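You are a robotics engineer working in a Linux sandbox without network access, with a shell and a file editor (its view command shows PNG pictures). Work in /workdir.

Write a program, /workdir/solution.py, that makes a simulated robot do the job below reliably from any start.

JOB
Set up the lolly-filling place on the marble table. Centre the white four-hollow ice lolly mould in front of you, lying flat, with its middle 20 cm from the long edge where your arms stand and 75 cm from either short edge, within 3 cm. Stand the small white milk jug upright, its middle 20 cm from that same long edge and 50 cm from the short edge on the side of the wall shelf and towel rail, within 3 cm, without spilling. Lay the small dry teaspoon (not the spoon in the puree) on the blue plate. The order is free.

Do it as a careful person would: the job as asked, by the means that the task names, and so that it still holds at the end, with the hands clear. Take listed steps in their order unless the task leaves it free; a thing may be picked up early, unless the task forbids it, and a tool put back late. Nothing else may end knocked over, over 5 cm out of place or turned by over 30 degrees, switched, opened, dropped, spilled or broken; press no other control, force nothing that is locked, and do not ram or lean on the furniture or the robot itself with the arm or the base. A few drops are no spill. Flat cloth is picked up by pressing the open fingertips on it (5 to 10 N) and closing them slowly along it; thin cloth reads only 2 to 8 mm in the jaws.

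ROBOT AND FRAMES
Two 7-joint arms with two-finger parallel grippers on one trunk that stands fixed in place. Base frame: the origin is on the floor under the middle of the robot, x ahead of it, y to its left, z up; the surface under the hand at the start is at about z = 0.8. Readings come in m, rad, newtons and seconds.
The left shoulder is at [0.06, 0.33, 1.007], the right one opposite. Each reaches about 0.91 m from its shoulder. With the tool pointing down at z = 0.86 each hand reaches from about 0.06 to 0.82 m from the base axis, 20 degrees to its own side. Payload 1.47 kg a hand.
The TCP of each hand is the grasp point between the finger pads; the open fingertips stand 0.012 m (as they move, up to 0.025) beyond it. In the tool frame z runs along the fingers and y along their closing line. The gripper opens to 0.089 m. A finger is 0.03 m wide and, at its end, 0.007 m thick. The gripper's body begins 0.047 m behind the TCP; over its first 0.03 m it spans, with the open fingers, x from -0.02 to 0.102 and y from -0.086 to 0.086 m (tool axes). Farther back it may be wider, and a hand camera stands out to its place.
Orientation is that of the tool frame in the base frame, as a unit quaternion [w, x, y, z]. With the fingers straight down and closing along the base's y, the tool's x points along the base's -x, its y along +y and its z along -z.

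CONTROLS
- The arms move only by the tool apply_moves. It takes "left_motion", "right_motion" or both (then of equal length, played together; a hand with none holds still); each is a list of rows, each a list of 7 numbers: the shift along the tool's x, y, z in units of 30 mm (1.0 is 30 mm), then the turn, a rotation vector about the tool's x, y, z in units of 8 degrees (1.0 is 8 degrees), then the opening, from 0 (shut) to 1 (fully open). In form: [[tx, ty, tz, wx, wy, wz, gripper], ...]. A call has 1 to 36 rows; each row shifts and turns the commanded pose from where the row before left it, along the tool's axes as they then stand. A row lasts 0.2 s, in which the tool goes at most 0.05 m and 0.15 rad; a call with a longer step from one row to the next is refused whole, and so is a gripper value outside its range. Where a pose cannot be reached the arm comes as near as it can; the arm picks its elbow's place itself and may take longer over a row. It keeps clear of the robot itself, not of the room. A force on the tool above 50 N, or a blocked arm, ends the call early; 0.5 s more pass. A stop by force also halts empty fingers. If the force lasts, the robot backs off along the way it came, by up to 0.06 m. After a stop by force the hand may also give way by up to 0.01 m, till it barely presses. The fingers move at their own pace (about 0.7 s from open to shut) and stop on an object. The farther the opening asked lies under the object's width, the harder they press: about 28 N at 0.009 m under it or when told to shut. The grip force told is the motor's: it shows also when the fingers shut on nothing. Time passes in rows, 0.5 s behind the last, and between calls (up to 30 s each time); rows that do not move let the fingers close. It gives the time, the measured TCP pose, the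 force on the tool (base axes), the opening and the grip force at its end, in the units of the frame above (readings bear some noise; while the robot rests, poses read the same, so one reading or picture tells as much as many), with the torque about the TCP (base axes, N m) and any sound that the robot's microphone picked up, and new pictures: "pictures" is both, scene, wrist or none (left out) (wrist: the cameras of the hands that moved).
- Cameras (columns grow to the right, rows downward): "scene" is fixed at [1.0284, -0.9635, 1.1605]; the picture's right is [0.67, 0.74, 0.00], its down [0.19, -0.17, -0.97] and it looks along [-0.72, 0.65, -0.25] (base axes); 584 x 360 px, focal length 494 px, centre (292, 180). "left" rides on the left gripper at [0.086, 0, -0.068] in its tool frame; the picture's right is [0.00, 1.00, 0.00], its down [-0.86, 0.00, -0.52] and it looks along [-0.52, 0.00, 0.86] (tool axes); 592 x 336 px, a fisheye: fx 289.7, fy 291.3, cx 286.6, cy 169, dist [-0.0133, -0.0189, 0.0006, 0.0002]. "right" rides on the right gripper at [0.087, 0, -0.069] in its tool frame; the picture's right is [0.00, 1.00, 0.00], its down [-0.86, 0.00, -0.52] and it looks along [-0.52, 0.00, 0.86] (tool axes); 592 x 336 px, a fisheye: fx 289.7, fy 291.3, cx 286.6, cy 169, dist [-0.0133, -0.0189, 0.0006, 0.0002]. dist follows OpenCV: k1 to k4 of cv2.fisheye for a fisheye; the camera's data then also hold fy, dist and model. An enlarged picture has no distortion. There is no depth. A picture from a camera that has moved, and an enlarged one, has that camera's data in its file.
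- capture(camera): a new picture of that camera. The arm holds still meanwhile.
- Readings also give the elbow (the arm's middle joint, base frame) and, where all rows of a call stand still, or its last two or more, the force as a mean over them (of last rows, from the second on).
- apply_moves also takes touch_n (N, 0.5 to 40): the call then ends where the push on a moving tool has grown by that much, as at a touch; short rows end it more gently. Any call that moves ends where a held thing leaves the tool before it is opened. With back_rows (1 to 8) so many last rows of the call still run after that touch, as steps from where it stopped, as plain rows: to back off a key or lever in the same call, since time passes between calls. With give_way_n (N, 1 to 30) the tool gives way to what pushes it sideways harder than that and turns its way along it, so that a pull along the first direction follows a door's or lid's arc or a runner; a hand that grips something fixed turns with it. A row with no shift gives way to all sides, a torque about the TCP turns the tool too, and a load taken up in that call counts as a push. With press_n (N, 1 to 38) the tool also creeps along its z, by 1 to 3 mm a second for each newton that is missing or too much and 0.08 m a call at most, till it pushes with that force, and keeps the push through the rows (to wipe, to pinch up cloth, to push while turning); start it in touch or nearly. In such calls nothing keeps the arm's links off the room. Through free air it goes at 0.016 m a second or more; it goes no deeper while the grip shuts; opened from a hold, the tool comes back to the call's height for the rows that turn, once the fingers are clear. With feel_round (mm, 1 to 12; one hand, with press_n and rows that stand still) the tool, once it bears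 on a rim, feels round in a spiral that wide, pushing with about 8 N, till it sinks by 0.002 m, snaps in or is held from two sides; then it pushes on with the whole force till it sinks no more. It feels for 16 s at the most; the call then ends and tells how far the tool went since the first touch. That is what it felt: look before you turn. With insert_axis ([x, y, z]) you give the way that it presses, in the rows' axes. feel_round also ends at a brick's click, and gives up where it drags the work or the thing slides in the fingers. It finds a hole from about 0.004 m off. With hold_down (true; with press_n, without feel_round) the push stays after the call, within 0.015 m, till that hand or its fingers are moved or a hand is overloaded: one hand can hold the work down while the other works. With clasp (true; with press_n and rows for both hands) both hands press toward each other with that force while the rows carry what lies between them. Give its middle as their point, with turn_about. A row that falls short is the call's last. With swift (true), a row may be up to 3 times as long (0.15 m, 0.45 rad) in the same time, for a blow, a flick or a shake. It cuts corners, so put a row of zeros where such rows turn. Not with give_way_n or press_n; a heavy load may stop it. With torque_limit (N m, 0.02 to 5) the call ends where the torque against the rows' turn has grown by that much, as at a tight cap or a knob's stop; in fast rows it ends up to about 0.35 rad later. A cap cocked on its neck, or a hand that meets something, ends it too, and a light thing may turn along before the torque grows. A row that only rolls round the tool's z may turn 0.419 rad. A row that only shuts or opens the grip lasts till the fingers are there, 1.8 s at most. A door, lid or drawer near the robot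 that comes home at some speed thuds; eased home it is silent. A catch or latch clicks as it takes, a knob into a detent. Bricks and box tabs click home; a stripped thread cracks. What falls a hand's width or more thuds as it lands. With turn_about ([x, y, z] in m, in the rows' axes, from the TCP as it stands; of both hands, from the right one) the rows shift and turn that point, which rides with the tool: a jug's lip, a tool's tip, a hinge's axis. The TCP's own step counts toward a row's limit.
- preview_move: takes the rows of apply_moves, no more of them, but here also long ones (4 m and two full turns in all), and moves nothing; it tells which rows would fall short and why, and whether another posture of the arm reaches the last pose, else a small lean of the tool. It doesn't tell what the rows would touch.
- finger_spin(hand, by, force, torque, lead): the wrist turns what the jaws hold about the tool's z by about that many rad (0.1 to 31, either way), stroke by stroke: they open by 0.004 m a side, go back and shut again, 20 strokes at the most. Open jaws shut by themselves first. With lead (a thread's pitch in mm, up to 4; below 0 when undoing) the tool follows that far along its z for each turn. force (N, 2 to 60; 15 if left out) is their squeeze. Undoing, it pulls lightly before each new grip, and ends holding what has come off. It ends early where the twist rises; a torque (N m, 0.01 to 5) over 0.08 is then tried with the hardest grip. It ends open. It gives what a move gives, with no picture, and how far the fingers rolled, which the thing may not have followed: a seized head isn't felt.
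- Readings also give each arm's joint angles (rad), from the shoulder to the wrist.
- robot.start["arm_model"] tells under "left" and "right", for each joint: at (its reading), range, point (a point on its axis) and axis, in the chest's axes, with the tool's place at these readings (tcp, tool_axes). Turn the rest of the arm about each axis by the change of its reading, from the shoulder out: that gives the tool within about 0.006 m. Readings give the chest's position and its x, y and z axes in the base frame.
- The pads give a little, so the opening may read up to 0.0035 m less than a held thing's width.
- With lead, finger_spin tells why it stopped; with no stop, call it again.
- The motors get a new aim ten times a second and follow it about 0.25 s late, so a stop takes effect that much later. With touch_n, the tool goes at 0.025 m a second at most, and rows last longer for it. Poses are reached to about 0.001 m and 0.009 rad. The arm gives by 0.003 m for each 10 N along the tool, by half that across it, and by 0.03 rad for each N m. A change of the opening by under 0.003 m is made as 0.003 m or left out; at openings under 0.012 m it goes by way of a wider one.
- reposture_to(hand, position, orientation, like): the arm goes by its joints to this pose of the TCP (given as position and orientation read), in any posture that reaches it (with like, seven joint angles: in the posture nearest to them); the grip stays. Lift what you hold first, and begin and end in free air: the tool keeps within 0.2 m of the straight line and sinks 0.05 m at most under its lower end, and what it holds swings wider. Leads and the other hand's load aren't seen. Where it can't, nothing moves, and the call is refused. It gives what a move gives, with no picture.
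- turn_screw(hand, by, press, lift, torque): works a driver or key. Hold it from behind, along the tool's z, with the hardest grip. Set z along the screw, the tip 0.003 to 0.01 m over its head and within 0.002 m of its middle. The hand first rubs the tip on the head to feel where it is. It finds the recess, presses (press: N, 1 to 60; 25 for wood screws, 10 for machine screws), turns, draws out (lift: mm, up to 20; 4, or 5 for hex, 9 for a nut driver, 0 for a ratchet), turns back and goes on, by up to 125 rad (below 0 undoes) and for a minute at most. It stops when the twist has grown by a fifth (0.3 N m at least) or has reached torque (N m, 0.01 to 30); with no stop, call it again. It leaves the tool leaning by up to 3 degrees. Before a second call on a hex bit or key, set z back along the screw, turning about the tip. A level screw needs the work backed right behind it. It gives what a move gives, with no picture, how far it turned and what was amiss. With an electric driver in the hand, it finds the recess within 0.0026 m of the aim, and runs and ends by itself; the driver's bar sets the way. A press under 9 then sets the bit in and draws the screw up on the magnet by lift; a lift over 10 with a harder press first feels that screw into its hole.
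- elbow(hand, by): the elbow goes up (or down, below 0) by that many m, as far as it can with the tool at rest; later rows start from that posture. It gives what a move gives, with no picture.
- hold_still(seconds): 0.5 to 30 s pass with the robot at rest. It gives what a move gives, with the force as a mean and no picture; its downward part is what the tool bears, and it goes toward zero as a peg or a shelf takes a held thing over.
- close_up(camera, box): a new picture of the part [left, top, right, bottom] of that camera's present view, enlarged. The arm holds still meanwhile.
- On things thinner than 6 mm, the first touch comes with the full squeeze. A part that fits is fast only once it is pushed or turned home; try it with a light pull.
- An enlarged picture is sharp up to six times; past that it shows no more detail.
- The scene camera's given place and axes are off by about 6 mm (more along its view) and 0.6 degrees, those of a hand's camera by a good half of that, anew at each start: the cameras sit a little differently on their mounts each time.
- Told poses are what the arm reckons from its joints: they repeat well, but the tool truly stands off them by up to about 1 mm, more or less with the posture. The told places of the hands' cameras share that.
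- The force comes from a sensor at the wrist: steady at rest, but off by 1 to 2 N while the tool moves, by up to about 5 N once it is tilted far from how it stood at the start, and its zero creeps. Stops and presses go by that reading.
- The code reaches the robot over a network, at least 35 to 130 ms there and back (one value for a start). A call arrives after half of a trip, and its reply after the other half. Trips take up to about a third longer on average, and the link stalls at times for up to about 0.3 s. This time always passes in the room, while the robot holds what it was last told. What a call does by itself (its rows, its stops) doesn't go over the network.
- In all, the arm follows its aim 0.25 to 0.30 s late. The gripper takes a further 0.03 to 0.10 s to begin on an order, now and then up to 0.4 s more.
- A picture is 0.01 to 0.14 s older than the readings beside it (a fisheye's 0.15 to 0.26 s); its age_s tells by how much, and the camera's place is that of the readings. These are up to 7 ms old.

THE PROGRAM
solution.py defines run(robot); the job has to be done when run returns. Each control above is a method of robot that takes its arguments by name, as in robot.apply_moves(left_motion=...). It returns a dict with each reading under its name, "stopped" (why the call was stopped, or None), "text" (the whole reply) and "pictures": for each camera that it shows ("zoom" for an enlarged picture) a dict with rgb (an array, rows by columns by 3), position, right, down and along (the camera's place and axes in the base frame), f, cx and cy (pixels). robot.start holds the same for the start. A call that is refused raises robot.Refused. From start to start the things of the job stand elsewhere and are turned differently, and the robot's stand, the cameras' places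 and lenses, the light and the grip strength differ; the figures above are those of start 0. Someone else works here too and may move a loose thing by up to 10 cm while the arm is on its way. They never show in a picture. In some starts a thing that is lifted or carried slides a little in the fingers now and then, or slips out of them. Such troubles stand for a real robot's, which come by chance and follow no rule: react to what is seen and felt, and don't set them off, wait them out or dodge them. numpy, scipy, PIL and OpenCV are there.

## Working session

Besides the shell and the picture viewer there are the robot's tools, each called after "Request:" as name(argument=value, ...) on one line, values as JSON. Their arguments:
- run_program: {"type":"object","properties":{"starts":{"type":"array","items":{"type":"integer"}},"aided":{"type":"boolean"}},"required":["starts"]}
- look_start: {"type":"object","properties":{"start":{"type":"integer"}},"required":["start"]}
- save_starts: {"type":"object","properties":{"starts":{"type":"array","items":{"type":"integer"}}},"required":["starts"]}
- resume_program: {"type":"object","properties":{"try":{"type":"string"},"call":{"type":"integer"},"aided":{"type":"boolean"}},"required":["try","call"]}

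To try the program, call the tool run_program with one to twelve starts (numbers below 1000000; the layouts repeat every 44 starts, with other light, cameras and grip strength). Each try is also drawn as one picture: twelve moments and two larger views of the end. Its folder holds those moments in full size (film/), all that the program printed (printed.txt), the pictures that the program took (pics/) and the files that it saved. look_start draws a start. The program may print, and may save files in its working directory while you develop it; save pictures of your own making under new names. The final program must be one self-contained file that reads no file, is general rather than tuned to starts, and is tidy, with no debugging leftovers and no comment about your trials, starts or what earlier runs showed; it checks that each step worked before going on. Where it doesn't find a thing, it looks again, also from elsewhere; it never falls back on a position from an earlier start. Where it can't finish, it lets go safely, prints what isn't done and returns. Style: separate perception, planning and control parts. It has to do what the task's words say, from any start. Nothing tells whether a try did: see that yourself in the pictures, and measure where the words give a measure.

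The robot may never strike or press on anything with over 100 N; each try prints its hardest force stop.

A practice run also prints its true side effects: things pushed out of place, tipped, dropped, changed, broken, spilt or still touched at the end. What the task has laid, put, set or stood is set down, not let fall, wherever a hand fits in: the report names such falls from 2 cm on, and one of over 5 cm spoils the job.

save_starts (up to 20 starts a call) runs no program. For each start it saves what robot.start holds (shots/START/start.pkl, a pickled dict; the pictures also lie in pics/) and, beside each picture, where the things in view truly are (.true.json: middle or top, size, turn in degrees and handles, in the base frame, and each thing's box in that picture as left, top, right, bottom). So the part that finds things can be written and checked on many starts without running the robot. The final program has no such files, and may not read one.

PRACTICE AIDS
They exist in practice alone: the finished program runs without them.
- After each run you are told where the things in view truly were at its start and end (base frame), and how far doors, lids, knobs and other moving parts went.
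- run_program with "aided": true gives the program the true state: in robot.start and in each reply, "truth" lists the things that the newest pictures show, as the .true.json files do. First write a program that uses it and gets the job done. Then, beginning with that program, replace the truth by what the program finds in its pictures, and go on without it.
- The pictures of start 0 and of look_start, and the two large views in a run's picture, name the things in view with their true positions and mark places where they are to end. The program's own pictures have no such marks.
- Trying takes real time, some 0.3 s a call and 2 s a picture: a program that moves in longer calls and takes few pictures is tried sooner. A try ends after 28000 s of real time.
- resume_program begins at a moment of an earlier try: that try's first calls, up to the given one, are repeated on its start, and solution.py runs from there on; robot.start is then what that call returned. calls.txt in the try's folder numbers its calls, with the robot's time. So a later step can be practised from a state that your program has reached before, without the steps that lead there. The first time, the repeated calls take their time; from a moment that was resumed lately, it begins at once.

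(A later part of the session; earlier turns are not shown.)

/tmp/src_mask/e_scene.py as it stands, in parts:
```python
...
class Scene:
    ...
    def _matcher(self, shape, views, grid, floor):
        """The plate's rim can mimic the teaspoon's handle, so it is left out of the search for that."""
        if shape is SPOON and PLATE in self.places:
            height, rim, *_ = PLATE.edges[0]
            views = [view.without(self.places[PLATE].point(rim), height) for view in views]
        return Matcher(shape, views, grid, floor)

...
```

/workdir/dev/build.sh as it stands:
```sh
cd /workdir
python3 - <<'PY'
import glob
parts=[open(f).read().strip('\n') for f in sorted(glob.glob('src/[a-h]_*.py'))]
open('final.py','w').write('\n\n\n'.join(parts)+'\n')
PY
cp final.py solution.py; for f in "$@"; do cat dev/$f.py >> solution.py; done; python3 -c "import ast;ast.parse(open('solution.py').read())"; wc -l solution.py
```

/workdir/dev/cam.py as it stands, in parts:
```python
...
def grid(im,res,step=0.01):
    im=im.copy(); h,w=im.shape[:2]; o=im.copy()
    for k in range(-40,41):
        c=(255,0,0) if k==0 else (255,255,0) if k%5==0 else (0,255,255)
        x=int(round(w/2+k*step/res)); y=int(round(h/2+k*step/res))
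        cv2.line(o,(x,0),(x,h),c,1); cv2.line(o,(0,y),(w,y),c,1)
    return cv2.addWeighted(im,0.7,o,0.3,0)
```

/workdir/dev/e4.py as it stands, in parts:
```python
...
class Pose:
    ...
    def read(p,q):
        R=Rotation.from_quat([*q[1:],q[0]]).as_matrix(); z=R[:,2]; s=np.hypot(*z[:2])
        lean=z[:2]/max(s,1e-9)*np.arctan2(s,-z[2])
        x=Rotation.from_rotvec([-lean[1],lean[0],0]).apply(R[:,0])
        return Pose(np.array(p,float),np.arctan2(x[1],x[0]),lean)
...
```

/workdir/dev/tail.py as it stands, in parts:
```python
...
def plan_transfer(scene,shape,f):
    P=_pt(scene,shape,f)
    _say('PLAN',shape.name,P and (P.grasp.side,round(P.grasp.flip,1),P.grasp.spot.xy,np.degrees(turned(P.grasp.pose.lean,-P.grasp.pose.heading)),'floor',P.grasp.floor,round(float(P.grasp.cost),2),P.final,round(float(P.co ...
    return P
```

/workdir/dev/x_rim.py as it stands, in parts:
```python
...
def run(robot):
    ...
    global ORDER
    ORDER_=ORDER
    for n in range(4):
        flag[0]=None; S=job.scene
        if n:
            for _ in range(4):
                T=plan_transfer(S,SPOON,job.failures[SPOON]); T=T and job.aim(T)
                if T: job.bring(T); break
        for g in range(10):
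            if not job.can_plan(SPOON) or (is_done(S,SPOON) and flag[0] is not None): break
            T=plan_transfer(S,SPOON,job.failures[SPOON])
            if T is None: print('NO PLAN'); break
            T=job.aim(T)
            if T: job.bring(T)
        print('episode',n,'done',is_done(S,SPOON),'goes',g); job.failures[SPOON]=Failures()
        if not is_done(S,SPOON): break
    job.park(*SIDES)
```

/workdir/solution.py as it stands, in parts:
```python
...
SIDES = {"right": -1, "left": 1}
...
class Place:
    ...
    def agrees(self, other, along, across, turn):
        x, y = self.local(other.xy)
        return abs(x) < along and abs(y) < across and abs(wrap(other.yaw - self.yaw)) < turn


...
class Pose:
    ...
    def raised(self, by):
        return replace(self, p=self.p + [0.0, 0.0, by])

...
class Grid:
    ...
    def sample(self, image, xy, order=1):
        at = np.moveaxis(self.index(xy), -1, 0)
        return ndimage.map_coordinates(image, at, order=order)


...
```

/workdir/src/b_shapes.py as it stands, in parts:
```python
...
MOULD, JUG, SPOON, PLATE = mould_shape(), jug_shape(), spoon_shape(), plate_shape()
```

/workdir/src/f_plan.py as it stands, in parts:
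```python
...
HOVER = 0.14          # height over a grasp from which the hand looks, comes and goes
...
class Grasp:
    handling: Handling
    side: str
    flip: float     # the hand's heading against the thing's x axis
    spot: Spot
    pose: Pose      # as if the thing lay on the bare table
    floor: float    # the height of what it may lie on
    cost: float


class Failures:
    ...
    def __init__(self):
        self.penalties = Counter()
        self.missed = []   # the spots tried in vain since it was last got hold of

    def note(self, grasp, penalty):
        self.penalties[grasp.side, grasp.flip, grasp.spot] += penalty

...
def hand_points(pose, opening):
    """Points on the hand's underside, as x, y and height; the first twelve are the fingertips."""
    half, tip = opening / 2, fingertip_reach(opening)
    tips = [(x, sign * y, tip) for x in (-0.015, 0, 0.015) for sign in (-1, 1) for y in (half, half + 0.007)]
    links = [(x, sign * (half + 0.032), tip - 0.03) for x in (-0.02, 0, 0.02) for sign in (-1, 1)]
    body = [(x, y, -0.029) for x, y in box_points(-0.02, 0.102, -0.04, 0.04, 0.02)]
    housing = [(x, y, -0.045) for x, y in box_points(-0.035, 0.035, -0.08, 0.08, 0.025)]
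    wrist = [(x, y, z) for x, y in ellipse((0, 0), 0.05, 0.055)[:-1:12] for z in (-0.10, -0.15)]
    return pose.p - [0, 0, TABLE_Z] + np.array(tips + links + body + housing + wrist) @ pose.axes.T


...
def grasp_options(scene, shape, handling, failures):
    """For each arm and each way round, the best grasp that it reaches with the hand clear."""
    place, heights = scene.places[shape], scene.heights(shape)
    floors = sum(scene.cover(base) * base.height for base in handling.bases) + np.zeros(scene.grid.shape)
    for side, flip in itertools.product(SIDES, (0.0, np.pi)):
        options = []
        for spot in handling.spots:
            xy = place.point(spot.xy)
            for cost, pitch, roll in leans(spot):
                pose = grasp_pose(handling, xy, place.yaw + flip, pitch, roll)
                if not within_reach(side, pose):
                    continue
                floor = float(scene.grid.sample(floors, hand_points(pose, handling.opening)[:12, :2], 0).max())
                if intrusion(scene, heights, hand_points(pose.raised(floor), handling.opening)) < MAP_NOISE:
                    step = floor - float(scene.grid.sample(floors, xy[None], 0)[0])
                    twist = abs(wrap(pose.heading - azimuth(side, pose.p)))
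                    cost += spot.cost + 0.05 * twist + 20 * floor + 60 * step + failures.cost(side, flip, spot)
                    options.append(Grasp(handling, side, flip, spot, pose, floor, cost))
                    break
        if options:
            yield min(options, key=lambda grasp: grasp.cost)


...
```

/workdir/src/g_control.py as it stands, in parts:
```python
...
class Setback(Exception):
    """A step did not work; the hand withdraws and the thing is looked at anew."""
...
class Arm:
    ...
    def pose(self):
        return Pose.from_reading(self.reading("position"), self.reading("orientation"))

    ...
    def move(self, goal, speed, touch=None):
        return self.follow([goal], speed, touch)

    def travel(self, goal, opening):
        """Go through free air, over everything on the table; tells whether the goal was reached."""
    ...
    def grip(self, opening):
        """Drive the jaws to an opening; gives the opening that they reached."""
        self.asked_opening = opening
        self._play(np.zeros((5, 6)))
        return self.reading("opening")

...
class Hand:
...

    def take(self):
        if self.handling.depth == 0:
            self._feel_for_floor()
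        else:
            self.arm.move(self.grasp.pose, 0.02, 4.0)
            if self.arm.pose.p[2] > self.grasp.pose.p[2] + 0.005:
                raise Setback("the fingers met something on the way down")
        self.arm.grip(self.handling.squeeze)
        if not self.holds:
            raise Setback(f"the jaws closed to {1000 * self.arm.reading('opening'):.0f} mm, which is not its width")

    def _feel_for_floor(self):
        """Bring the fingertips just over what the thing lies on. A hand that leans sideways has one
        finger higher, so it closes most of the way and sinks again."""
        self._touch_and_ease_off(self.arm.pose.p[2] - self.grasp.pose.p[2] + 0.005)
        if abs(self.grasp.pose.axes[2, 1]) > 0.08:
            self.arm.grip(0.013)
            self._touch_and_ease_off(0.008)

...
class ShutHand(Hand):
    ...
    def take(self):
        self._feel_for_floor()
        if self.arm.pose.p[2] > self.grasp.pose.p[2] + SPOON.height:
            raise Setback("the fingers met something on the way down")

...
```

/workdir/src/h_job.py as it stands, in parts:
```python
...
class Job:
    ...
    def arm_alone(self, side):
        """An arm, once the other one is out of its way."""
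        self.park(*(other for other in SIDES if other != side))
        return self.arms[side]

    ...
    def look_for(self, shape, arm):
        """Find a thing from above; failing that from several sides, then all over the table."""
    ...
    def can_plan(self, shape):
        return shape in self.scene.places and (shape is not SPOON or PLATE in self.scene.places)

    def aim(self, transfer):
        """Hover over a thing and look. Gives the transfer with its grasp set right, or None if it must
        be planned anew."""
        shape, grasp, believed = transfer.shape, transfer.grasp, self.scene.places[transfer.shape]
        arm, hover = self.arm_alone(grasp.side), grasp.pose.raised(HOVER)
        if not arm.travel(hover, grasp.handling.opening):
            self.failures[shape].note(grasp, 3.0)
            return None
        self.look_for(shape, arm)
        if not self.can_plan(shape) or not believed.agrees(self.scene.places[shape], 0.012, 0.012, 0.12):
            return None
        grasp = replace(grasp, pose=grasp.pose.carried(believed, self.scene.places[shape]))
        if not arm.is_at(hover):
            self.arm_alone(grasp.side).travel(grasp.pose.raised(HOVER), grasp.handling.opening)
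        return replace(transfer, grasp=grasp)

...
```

```bash
cd /workdir; cp /tmp/src_mask/* src/; python3 - <<'EOF'
def sub(f,a,b,n=1):
    s=open(f).read(); assert s.count(a)>=1,(f,a); open(f,'w').write(s.replace(a,b,n))
sub('src/e_scene.py','''        """The plate's rim can mimic the teaspoon's handle, so it is left out of the search for that."""
        if shape is SPOON and PLATE in self.places:''','''        """The plate's rim can mimic the handle of a teaspoon on the table, so it is left out there."""
        if shape is SPOON and floor == 0 and PLATE in self.places:''')
EOF
(python3 dev/t21.py runs/017_* > /tmp/a.txt 2>&1 &  python3 dev/t21.py runs/020_* > /tmp/b.txt 2>&1; wait); cat /tmp/a.txt /tmp/b.txt
```

```text
017_start44 d 0.05 z 0.819 0.65 0.67
017_start44 d 0.104 z 0.818 0.75 0.68
017_start44 d 0.076 z 0.82 0.71 0.74
017_start44 d 0.068 z 0.821 0.56 0.61
017_start51 d 0.097 z 0.82 0.59 0.59
017_start51 d 0.109 z 0.818 0.57 0.58
017_start51 d 0.098 z 0.819 0.65 0.40 0.66 0.66 0.50
017_start51 d 0.115 z 0.807 0.60 0.47 0.47 0.54 0.54 0.45 0.48
017_start58 d 0.628 z 0.807 0.68!(-53,33,2) 0.43 0.73 0.67 0.73 0.78
017_start58 d 0.094 z 0.819 0.68 0.65
017_start58 d 0.085 z 0.82 0.68 0.56
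017_start58 d 0.102 z 0.807 0.49 0.49 0.51 0.47 0.51
017_start60 d 0.372 z 0.807 0.71!(9,96,-6) 0.71!(8,97,-6) 0.73 0.62
017_start60 d 0.066 z 0.821 0.65 0.62
017_start60 d 0.093 z 0.82 0.52 0.52 0.57 0.54 0.62 0.54 0.55
017_start60 d 0.134 z 0.807 0.77 0.74
n 54 bad 3 bad sure 3 good sure 42
020_start47 d 0.306 z 0.805 0.58 0.57
020_start47 d 0.001 z 0.811 0.77 0.77 0.76
020_start47 d 0.163 z 0.808 0.56 0.61
020_start47 d 0.0 z 0.811 0.77 0.79
020_start52 d 0.086 z 0.82 0.67 0.62
020_start52 d 0.101 z 0.807 0.51 0.53
020_start52 d 0.113 z 0.807 0.58!(-3,10,-12) 0.52!(-4,10,-11)
020_start52 d 0.003 z 0.813 0.73 0.73
020_start56 d 0.545 z 0.807 0.76!(-7,-75,-8) 0.75!(-9,-76,-8) 0.68 0.77
020_start56 d 0.107 z 0.807 0.65 0.61
020_start56 d 0.114 z 0.807 0.51 0.44 0.48 0.49 0.57
020_start56 d 0.002 z 0.813 0.71 0.70
020_start62 d 0.096 z 0.819 0.63 0.58!(-15,-1,-1)
020_start62 d 0.117 z 0.807 0.47 0.48 0.44!(2,16,-12) 0.54 0.50 0.49 0.44
020_start62 d 0.115 z 0.807 0.50!(1,17,-19) 0.53 0.51!(1,16,-20) 0.50 0.56 0.47 0.58
020_start68 d 0.356 z 0.807 0.69 0.71
020_start68 d 0.101 z 0.818 0.45!(-13,-2,-2) 0.51!(-15,-4,-2) 0.57 0.54!(-12,-1,-2) 0.56 0.56 0.54
020_start70 d 0.096 z 0.819 0.50 0.60
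020_start70 d 0.109 z 0.807 0.57 0.59
020_start70 d 0.114 z 0.807 0.67 0.67
020_start70 d 0.001 z 0.813 0.73 0.74
n 63 bad 11 bad sure 8 good sure 44
```

```bash
cd /workdir; cp /tmp/src_v20/* src/; python3 - <<'EOF'
def sub(f,a,b,n=1):
    s=open(f).read(); assert s.count(a)>=1,(f,a); open(f,'w').write(s.replace(a,b,n))
sub('src/f_plan.py','''    floor: float    # the height of what it may lie on
''','''    floor: float    # the height of what it may lie on
    astride: bool   # whether the rim of that may come between the fingers
''')
sub('src/f_plan.py','''        self.missed = []   # the spots tried in vain since it was last got hold of
''','''        self.missed = []   # the spots tried in vain since it was last got hold of
        self.unsettled = 0   # the looks in a row that each put it somewhere else
''')
sub('src/f_plan.py','''    for side, flip in itertools.product(SIDES, (0.0, np.pi)):
        options = []''','''    inside = ndimage.minimum_filter(floors, 5)
    for side, flip in itertools.product(SIDES, (0.0, np.pi)):
        options = []''')
sub('src/f_plan.py','''                floor = float(scene.grid.sample(floors, hand_points(pose, handling.opening)[:12, :2], 0).max())
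''','''                fingertips = hand_points(pose, handling.opening)[:12, :2].reshape(2, 6, 2)
                floor = float(scene.grid.sample(floors, fingertips, 0).max())
''')
sub('src/f_plan.py','''                    options.append(Grasp(handling, side, flip, spot, pose, floor, cost))
''','''                    astride = scene.grid.sample(inside, fingertips, 0).max(1).min() < floor
                    options.append(Grasp(handling, side, flip, spot, pose, floor, astride, cost))
''')
sub('src/f_plan.py','''the first twelve are the fingertips."""''','''first come six on each fingertip."""''')
sub('src/f_plan.py','''for x in (-0.015, 0, 0.015) for sign in (-1, 1) for y in (half, half + 0.007)]''','''for sign in (-1, 1) for x in (-0.015, 0, 0.015) for y in (half, half + 0.007)]''')
sub('src/g_control.py','''        if self.handling.depth == 0:
            self._feel_for_floor()
        else:
            self.arm.move(self.grasp.pose, 0.02, 4.0)
            if self.arm.pose.p[2] > self.grasp.pose.p[2] + 0.005:
                raise Setback("the fingers met something on the way down")
        self.arm.grip''','''        if self.grasp.astride:
            self._lower(self.grasp.pose.raised(self.grasp.floor + 0.0015), 0.008)
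        elif self.handling.depth > 0:
            self._lower(self.grasp.pose, 0.02)
        else:
            self._feel_for_floor()
        self.arm.grip''')
sub('src/g_control.py','''    def _feel_for_floor(self):''','''    def _lower(self, goal, speed):
        self.arm.move(goal, speed, 4.0)
        if self.arm.pose.p[2] > goal.p[2] + 0.005:
            raise Setback("the fingers met something on the way down")

    def _feel_for_floor(self):''')
sub('src/g_control.py','''    def take(self):
        if self.grasp.astride:''','''    def take(self):
        """Go down and grip. Fingers astride a rim stay above it, so that they can't get hold of it."""
        if self.grasp.astride:''')
sub('src/h_job.py','''        be planned anew."""
        shape, grasp, believed = transfer.shape, transfer.grasp, self.scene.places[transfer.shape]
        arm, hover = self.arm_alone(grasp.side), grasp.pose.raised(HOVER)
        if not arm.travel(hover, grasp.handling.opening):
            self.failures[shape].note(grasp, 3.0)
            return None
        self.look_for(shape, arm)
        if not self.can_plan(shape) or not believed.agrees(self.scene.places[shape], 0.012, 0.012, 0.12):
            return None
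''','''        be planned anew. Where look after look disagrees, the newest one is gone by."""
        shape, grasp, believed = transfer.shape, transfer.grasp, self.scene.places[transfer.shape]
        arm, hover, failures = self.arm_alone(grasp.side), grasp.pose.raised(HOVER), self.failures[shape]
        if not arm.travel(hover, grasp.handling.opening):
            failures.note(grasp, 3.0)
            return None
        if failures.unsettled < 2:
            self.look_for(shape, arm)
        if not self.can_plan(shape) or not believed.agrees(self.scene.places[shape], 0.012, 0.012, 0.12):
            failures.unsettled += 1
            return None
        failures.unsettled = 0
''')
sub('dev/tail.py',"'floor',P.grasp.floor,","'floor',P.grasp.floor,P.grasp.astride,")
EOF
grep -n "astride" src/*.py; ls dev/x_*; cat runs/018_start58/solution.py | tail -30; grep -n -E " (3[4-6][0-9])\.[0-9] s" runs/020_start62/calls.txt; sed -n 293,318p runs/020_start62/trace.txt | cut -c1-200
```

```text
src/f_plan.py:63:    astride: bool   # whether the rim of that may come between the fingers
src/f_plan.py:165:                    astride = scene.grid.sample(inside, fingertips, 0).max(1).min() < floor
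src/f_plan.py:166:                    options.append(Grasp(handling, side, flip, spot, pose, floor, astride, cost))
src/g_control.py:119:        """Go down and grip. Fingers astride a rim stay above it, so that they can't get hold of it."""
src/g_control.py:120:        if self.grasp.astride:
dev/x_lean.py
dev/x_mould.py
dev/x_perturb.py
dev/x_resurvey.py
dev/x_rim.py
dev/x_shift.py
    undone = job.undone()
    print("Not done: " + "; ".join(undone) + "." if undone else "The mould, the jug and the teaspoon are in place.")


# ---- dev tracing ----
import time as _t
_OUT=open('trace.txt','w')
def _say(*a): __builtins__['print'](*a,file=_OUT,flush=True) if isinstance(__builtins__,dict) else __builtins__.print(*a,file=_OUT,flush=True)
import builtins as _b
def print(*a): _b.print(*a); _say('>>>',*a)
np.set_printoptions(suppress=True,precision=4)
def _wrap(cls,name,f):
    old=getattr(cls,name)
    def new(s,*a,**k):
        r=old(s,*a,**k); f(s,r,*a,**k); return r
    setattr(cls,name,new)
_wrap(Arm,'follow',lambda s,r,poses,speed,touch=None,press=None:_say(s.side,'to',np.round(poses[-1].p,4),'v',speed,'t',touch,'err',s.pose.p-poses[-1].p,(r or '')[:60],s.reading('ft_force'),s.reading('opening'),'q7',s.reading('joint angles')[6],'elb',s.reading('elbow')[2],s.reply['clock'],s.reply.get('sound','')))
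_wrap(Arm,'grip',lambda s,r,w:_say('grip',w,r,s.reading('ft_force')))
_N=[0]
def _lk(s,r): _N[0]+=1; _say('  look',_N[0],s.side)
_wrap(Arm,'look',_lk)
_wrap(Scene,'_pick_match',lambda s,r,shape,views,*a:_say('  match',shape.name,len(views),r,shape in s.places and (round(float(s.scores[shape]),2),s.places[shape].xy,round(np.degrees(s.places[shape].yaw)),s.floors[shape])))
_wrap(Matcher,'candidates',lambda s,r,*a:_say('    cand',[(round(float(c[0]),2),np.round(c[1].xy,3).tolist(),round(np.degrees(c[1].yaw))) for c in r[:3]]))
_wrap(Scene,'is_unmoved',lambda s,r,shape,v:_say('  unmoved',r))
_wrap(Job,'bring',lambda s,r,*a:_say('== end of go'))
_pt=plan_transfer
def plan_transfer(scene,shape,f):
    P=_pt(scene,shape,f)
    _say('PLAN',shape.name,P and (P.grasp.side,round(P.grasp.flip,1),P.grasp.spot.xy,np.degrees(turned(P.grasp.pose.lean,-P.grasp.pose.heading)),'floor',P.grasp.floor,round(float(P.grasp.cost),2),P.final,round(float(P.cost),2),P.route[-1][0].xy,round(np.degrees(P.route[-1][0].yaw)),max(l for _,l in P.route)))
    return P
158:158 341.4 s apply_moves
159:159 347.6 s apply_moves
160:160 347.7 s capture
161:161 350.1 s apply_moves
162:162 350.2 s capture
163:163 353.2 s apply_moves
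164:164 353.3 s capture
165:165 358.7 s apply_moves
166:166 359.6 s apply_moves
167:167 361.4 s apply_moves
168:168 363.6 s apply_moves
169:169 366.0 s apply_moves
170:170 367.9 s apply_moves
>>> DROP at [0.0834 0.0801] 0.116 radial 106 lift 0.033
left to [0.3768 0.379  0.905 ] v 0.08 t None err [-0.0004  0.0005 -0.0005]  [0.0, -0.4, 0.2] 0.0221 q7 -0.576 elb 1.112 350.1 
  look 61 left
    cand [(0.68, [0.375, 0.387], -75), (0.39, [0.354, 0.381], -50)]
  unmoved True
left to [0.3768 0.379  0.865 ] v 0.025 t 4.0 err [-0.0004 -0.0004  0.0002]  [-0.1, -0.6, 0.2] 0.0221 q7 -0.565 elb 1.1021 353.2 
  look 62 left
    cand [(0.65, [0.375, 0.387], -74), (0.46, [0.369, 0.406], -77)]
  unmoved True
left to [0.3764 0.3786 0.82  ] v 0.008 t 3.0 err [ 0.0002 -0.0006  0.0113] stopped in row 23 (left hand): the force on the tool changed [-0.1, -0.6, 0.3] 0.0221 q7 -0.548 elb 1.096 358.7 
left to [0.3766 0.378  0.8323] v 0.01 t None err [ 0.      0.     -0.0001]  [-0.1, -0.7, 0.1] 0.0221 q7 -0.55 elb 1.096 359.6 
grip 0.0 0.0064 [-0.1, -0.8, 0.1]
left to [0.3767 0.378  0.858 ] v 0.03 t None err [-0.0001  0.0002  0.0007]  [-0.2, -0.6, -0.2] 0.0064 q7 -0.564 elb 1.1039 363.6 
left to [0.2926 0.3063 0.858 ] v 0.1 t None err [-0.0003  0.0006 -0.0002]  [0.0, -0.6, 0.0] 0.0064 q7 0.23 elb 1.1201 366.0 
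grip 0.022 0.0221 [-0.1, -0.6, 0.4]
left to [0.2924 0.3069 0.965 ] v 0.08 t None err [ 0.0003 -0.001   0.    ]  [-0.1, -0.8, 0.3] 0.0221 q7 0.213 elb 1.13 370.5 
  look 63 left
    cand [(0.59, [0.287, 0.433], -120), (0.54, [0.298, 0.324], -61), (0.51, [0.278, 0.414], -109)]
  match teaspoon 1 True (0.54, array([0.2976, 0.3239]), -61, 0.0)
== end of go
>>>   truth ([0.285, 0.314, 0.807], -43.0) belief (array([0.2976, 0.3239]), -61, np.float64(0.54), 0.0)
PLAN teaspoon ('left', 0.0, (0.008, 0), array([0., 0.]), 'floor', 0.02, 0.45, True, 1.22, array([0.3792, 0.3801]), -61, np.float64(0.03000000000000002))
left to [0.3015 0.3169 0.965 ] v 0.2 t None err [ 0.0001  0.0004 -0.0006]  [0.0, -0.8, 0.4] 0.0221 q7 -0.157 elb 1.1061 373.8 
  look 64 left
    cand [(0.53, [0.282, 0.315], -43), (0.48, [0.297, 0.326], -63), (0.47, [0.289, 0.342], -73)]
  match teaspoon 1 True (0.53, array([0.2821, 0.3152]), -43, 0.007)
```

```bash
cd /workdir; bash dev/build.sh tail; sed -n 170,173p runs/020_start62/calls.txt
```

```text
1409 solution.py
170 367.9 s apply_moves
171 370.5 s apply_moves
172 370.5 s capture
173 370.9 s capture
```

Request:
resume_program(try="020_start52", call=198, aided=true)

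```text
start 52: the program ran to its end; ended at 735 s after 129 calls; force stops 0; side effects: none; picture: runs/021_start52/film.png
truly, at the start (base frame, m): milk jug middle [0.35, -0.418, 0.85], turned -90.0 degrees; marble table top [0.65, 0.0, 0.8], turned -90.0 degrees; teaspoon middle [0.7, -0.25, 0.807], turned -90.0 degrees; dessert plate top [0.43, 0.28, 0.806], turned -90.0 degrees; ice lolly mould middle [0.654, -0.072, 0.813], turned -137.0 degrees; lolly stick middle [0.564, -0.385, 0.821], turned -87.0 degrees; lolly stick middle [0.584, -0.385, 0.821], turned -92.0 degrees; lolly stick middle [0.605, -0.385, 0.821], turned -88.0 degrees; saucer middle [0.595, -0.385, 0.81], turned -90.0 degrees; lolly stick middle [0.626, -0.385, 0.821], turned -94.0 degrees; side plate middle [0.43, 0.28, 0.81], turned -90.0 degrees; spoon middle [0.669, 0.196, 0.857], turned -50.0 degrees; bowl middle [0.702, 0.157, 0.837], turned -90.0 degrees; silicone spatula middle [0.62, -0.62, 0.806], turned -8.0 degrees
truly, at the end (base frame, m): milk jug middle [0.425, -0.263, 0.85], turned -88.0 degrees; marble table top [0.65, 0.0, 0.8], turned -90.0 degrees; teaspoon middle [0.414, 0.306, 0.813], turned -52.0 degrees; dessert plate top [0.413, 0.308, 0.806], turned -91.0 degrees; ice lolly mould middle [0.413, 0.0, 0.813], turned -90.0 degrees; banana middle [0.55, 0.63, 0.819], turned -78.0 degrees; dial middle [0.57, 0.47, 0.848], turned to 0.0 degrees (shut 0.0, open 355.0); kitchen timer middle [0.57, 0.47, 0.817], turned -102.0 degrees; side plate middle [0.413, 0.308, 0.81], turned -91.0 degrees; lolly stick middle [0.564, -0.385, 0.821], turned -87.0 degrees; lolly stick middle [0.584, -0.385, 0.821], turned -92.0 degrees; lolly stick middle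 [0.605, -0.385, 0.821], turned -88.0 degrees; saucer middle [0.595, -0.385, 0.81], turned -90.0 degrees; silicone spatula middle [0.62, -0.62, 0.806], turned -8.0 degrees
truly, parts that move: dial turns from 0 (shut) to 355 (open) degrees: 0 at the start, 0 to 0 on the way, 0 at the end; kitchen scale tare button slides from 0 (shut) to 2 (open) mm: -0 at the start, -0 to -0 on the way, -0 at the end
teaspoon: the jaws closed to 0 mm, which is not its width
teaspoon: the jaws closed to 0 mm, which is not its width
The mould, the jug and the teaspoon are in place.
```

Request:
resume_program(try="020_start62", call=171, aided=true)

```text
start 62: the program ran to its end; ended at 605 s after 103 calls; force stops 0; side effects: none; picture: runs/022_start62/film.png
truly, at the start (base frame, m): milk jug middle [0.3, -0.318, 0.85], turned -90.0 degrees; marble table top [0.6, 0.1, 0.8], turned -90.0 degrees; teaspoon middle [0.65, -0.15, 0.807], turned -90.0 degrees; dessert plate top [0.38, 0.38, 0.806], turned -90.0 degrees; ice lolly mould middle [0.604, 0.028, 0.813], turned -137.0 degrees; spoon middle [0.619, 0.296, 0.857], turned -50.0 degrees; bowl middle [0.652, 0.257, 0.837], turned -90.0 degrees; lolly stick middle [0.514, -0.285, 0.821], turned -87.0 degrees; lolly stick middle [0.534, -0.285, 0.821], turned -92.0 degrees; side plate middle [0.38, 0.38, 0.81], turned -90.0 degrees; lolly stick middle [0.555, -0.285, 0.821], turned -88.0 degrees; saucer middle [0.545, -0.285, 0.81], turned -90.0 degrees; lolly stick middle [0.576, -0.285, 0.821], turned -94.0 degrees; lettuce middle [0.808, 0.219, 0.844], turned -90.0 degrees
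truly, at the end (base frame, m): milk jug middle [0.376, -0.159, 0.85], turned -90.0 degrees; marble table top [0.6, 0.1, 0.8], turned -90.0 degrees; teaspoon middle [0.389, 0.393, 0.813], turned -25.0 degrees; dessert plate top [0.381, 0.385, 0.806], turned -87.0 degrees; ice lolly mould middle [0.366, 0.098, 0.813], turned -90.0 degrees; dial middle [0.52, 0.57, 0.848], turned to 0.0 degrees (shut 0.0, open 355.0); kitchen timer middle [0.52, 0.57, 0.817], turned -102.0 degrees; side plate middle [0.381, 0.385, 0.81], turned -87.0 degrees; banana middle [0.5, 0.73, 0.819], turned -78.0 degrees; silicone spatula middle [0.57, -0.52, 0.806], turned -8.0 degrees; lolly stick middle [0.514, -0.285, 0.821], turned -87.0 degrees
truly, parts that move: dial turns from 0 (shut) to 355 (open) degrees: 0 at the start, 0 to 0 on the way, 0 at the end
teaspoon: the jaws closed to 0 mm, which is not its width
teaspoon: not made out from above, looking from other sides
The mould, the jug and the teaspoon are in place.
```

```bash
cd /workdir; for r in 021_start52 022_start62; do echo == $r; grep -E "PLAN|>>>|grip|v 0.008|v 0.015|match teaspoon" runs/$r/trace.txt | cut -c1-190 | head -40; done
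```

```text
== 021_start52
  match teaspoon 12 True (0.44, array([0.3209, 0.2489]), -54, 0.0)
PLAN teaspoon ('left', 0.0, (0.008, 0), array([0., 0.]), 'floor', 0.02, np.True_, 1.63, True, 2.54, array([0.4127, 0.3083]), -54, np.float64(0.03000000000000002))
  match teaspoon 1 True (0.58, array([0.3284, 0.2546]), -64, 0.0)
PLAN teaspoon ('left', 0.0, (0.008, 0), array([0., 0.]), 'floor', 0.02, np.True_, 0.44, True, 1.2, array([0.4127, 0.3083]), -64, np.float64(0.03000000000000002))
  match teaspoon 1 True (0.57, array([0.3209, 0.2488]), -53, 0.007)
PLAN teaspoon ('left', 0.0, (0.008, 0), array([0., 0.]), 'floor', 0.02, np.True_, 1.63, True, 2.54, array([0.4127, 0.3083]), -53, np.float64(0.03000000000000002))
left to [0.3257 0.2424 0.8465] v 0.008 t 4.0 err [ 0.0005 -0.0007  0.0009]  [-0.3, -0.6, 0.1] 0.0221 q7 -1.073 elb 1.262 526.1 
grip 0.0 0.0 [-0.4, -0.8, 0.0]
>>> teaspoon: the jaws closed to 0 mm, which is not its width
grip 0.022 0.0221 [-0.4, -0.6, 0.0]
  match teaspoon 1 True (0.57, array([0.3283, 0.2549]), -64, 0.0)
PLAN teaspoon ('left', 3.1, (0.008, 0), array([0., 0.]), 'floor', 0.02, np.True_, 0.72, True, 1.47, array([0.4127, 0.3083]), -49, np.float64(0.03000000000000002))
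  match teaspoon 1 True (0.58, array([0.3184, 0.25  ]), -53, 0.007)
PLAN teaspoon ('left', 3.1, (0.008, 0), array([0., 0.]), 'floor', 0.02, np.True_, 1.93, True, 2.77, array([0.4127, 0.3083]), -53, np.float64(0.03000000000000002))
  match teaspoon 1 True (0.51, array([0.3304, 0.2541]), -66, 0.0)
PLAN teaspoon ('left', 3.1, (0.008, 0), array([0., 0.]), 'floor', 0.02, np.True_, 0.71, True, 1.47, array([0.4127, 0.3083]), -66, np.float64(0.03000000000000002))
left to [0.3336 0.2468 0.8465] v 0.008 t 4.0 err [-0.0004  0.0001 -0.0007]  [-0.2, -0.6, 0.1] 0.0221 q7 1.356 elb 1.065 553.6 
grip 0.0 0.0 [-0.3, -0.6, 0.1]
>>> teaspoon: the jaws closed to 0 mm, which is not its width
grip 0.022 0.0221 [-0.3, -0.6, 0.1]
  match teaspoon 1 True (0.57, array([0.3196, 0.2501]), -52, 0.007)
PLAN teaspoon ('right', 3.1, (0.053, 0), array([0., 0.]), 'floor', 0.0, np.False_, 0.06, False, -4.81, array([0.2996, 0.2155]), -52, 0.0)
  match teaspoon 1 True (0.61, array([0.3319, 0.2534]), -64, 0.0)
PLAN teaspoon ('right', 3.1, (0.053, 0), array([20.,  0.]), 'floor', 0.0, np.False_, 0.45, False, -4.16, array([0.2973, 0.2334]), -64, 0.0)
  match teaspoon 1 True (0.53, array([0.3307, 0.2537]), -65, 0.007)
right to [0.3561 0.1978 0.8229] v 0.008 t 3.0 err [-0.0002  0.0019  0.0093] stopped in row 17 (right hand): the force on the tool change [0.0, 0.0, 1.3] 0.0 q7 -0.792 elb 1.201 586.9 
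right to [0.3237 0.1781 0.8333] v 0.015 t None err [ 0.0003  0.0013 -0.0017]  [1.3, 0.2, 4.2] 0.0 q7 -0.775 elb 1.219 591.5 
  match teaspoon 1 True (0.68, array([0.2917, 0.2269]), -54, 0.0)
PLAN teaspoon ('left', 0.0, (0.008, 0), array([0., 0.]), 'floor', 0.0, np.False_, 0.28, True, 1.35, array([0.4127, 0.3083]), -54, np.float64(0.03000000000000002))
  match teaspoon 1 True (0.58, array([0.2906, 0.2286]), -54, 0.0)
left to [0.2952 0.2223 0.82  ] v 0.008 t 3.0 err [ 0.0003 -0.0002  0.0054] stopped in row 14 (left hand): the force on the tool changed [-0.4, -0.4, 0.4] 0.0216 q7 -1.115 elb 1.2382 615.1 
grip 0.0 0.0064 [-0.2, -0.4, 0.0]
left to [0.4179 0.3018 0.819 ] v 0.008 t 3.5 err [-0.0003 -0.0007  0.0136] stopped in row 18 (left hand): the force on the tool changed [-0.2, -0.3, -0.4] 0.0064 q7 -1.148 elb 1.2951 627.0 
grip 0.022 0.0221 [-0.2, -0.4, -0.2]
  match teaspoon 1 True (0.71, array([0.4113, 0.3096]), -53, 0.007)
PLAN mould ('right', 0.0, (0, 0), array([0., 0.]), 'floor', 0.0, np.False_, 0.06, True, 0.46, array([ 0.434, -0.002]), 0, np.float64(0.014))
grip 0.0 0.0207 [0.4, -0.5, 0.6]
right to [ 0.4336 -0.0001  0.8299] v 0.008 t 3.5 err [ 0.0002 -0.0005  0.0062] stopped in row 12 (right hand): the force on the tool change [-0.2, -0.5, 1.1] 0.0207 q7 0.475 elb 1.267 663.2 
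grip 0.04 0.0396 [-0.1, -0.4, 0.8]
PLAN jug ('right', 0.0, (0, 0), array([0., 0.]), 'floor', 0.0, np.False_, 0.06, True, 0.26, array([ 0.4235, -0.2425]), -87, np.float64(0.014))
== 022_start62
  match teaspoon 12 True (0.48, array([0.2836, 0.3148]), -43, 0.0)
PLAN teaspoon ('left', 0.0, (0.008, 0), array([0., 0.]), 'floor', 0.02, np.True_, 1.63, True, 2.55, array([0.3797, 0.3819]), -43, np.float64(0.03000000000000002))
  match teaspoon 1 True (0.56, array([0.282 , 0.3145]), -43, 0.0)
left to [0.2878 0.3091 0.8465] v 0.008 t 4.0 err [-0.001   0.0002  0.0001]  [-0.3, -0.7, 0.5] 0.0223 q7 -1.344 elb 1.1672 456.0 
grip 0.0 0.0 [-0.3, -0.6, 0.5]
>>> teaspoon: the jaws closed to 0 mm, which is not its width
grip 0.022 0.0221 [-0.3, -0.7, 0.5]
  match teaspoon 1 True (0.56, array([0.2802, 0.3163]), -43, 0.0)
PLAN teaspoon ('left', 0.0, (-0.03, 0), array([0., 0.]), 'floor', 0.0, np.False_, 0.64, True, 1.65, array([0.3797, 0.3819]), -43, np.float64(0.03000000000000002))
  match teaspoon 1 False (0.56, array([0.2802, 0.3163]), -43, 0.0)
>>> teaspoon: not made out from above, looking from other sides
  match teaspoon 3 True (0.53, array([0.2831, 0.3145]), -43, 0.0)
left to [0.2615 0.3343 0.82  ] v 0.008 t 3.0 err [0.0006 0.0001 0.0052] stopped in row 14 (left hand): the force on the tool changed [-0.7, -0.8, 1.0] 0.0216 q7 -1.279 elb 1.2001 489.2 
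grip 0.0 0.0085 [-0.5, -0.7, 1.0]
left to [0.358 0.403 0.819] v 0.008 t 3.5 err [ 0.0001 -0.0004  0.0204] stopped in row 12 (left hand): the force on the tool changed [-0.5, -0.7, 0.9] 0.0028 q7 -1.356 elb 1.2841 499.9 
grip 0.022 0.0221 [-0.5, -0.9, 0.6]
  match teaspoon 1 True (0.68, array([0.3852, 0.3945]), -24, 0.007)
PLAN mould ('left', 0.0, (0, 0), array([0., 0.]), 'floor', 0.0, np.False_, 0.02, True, 0.45, array([0.386, 0.098]), 0, np.float64(0.014))
grip 0.0 0.0207 [0.0, -1.1, 0.4]
left to [0.3858 0.0983 0.8299] v 0.008 t 3.5 err [ 0.0002 -0.0006  0.0047] stopped in row 13 (left hand): the force on the tool changed [-0.6, -1.0, 0.5] 0.0207 q7 0.014 elb 1.245 530.6 
grip 0.04 0.04 [-0.5, -1.0, 0.3]
PLAN jug ('right', 3.1, (0, 0), array([0., 0.]), 'floor', 0.0, np.False_, 0.07, True, 0.29, array([ 0.3757, -0.1425]), -88, np.float64(0.014))
grip 0.05 0.0628 [-1.2, -0.4, 1.7]
right to [ 0.3757 -0.1428  0.881 ] v 0.008 t 3.5 err [0.0006 0.0007 0.0065] stopped in row 12 (right hand): the force on the tool change [-0.3, 0.5, -2.2] 0.0628 q7 -1.065 elb 1.3039 571.2 
grip 0.089 0.0888 [-0.7, 0.2, 0.5]
  match teaspoon 4 True (0.61, array([0.3863, 0.3931]), -22, 0.007)
>>> The mould, the jug and the teaspoon are in place.
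```

```bash
cd /workdir; sed -i 's/for g in range(10):/for g in range(24):/' dev/x_rim.py; bash dev/build.sh tail x_rim
```

```text
1462 solution.py
```

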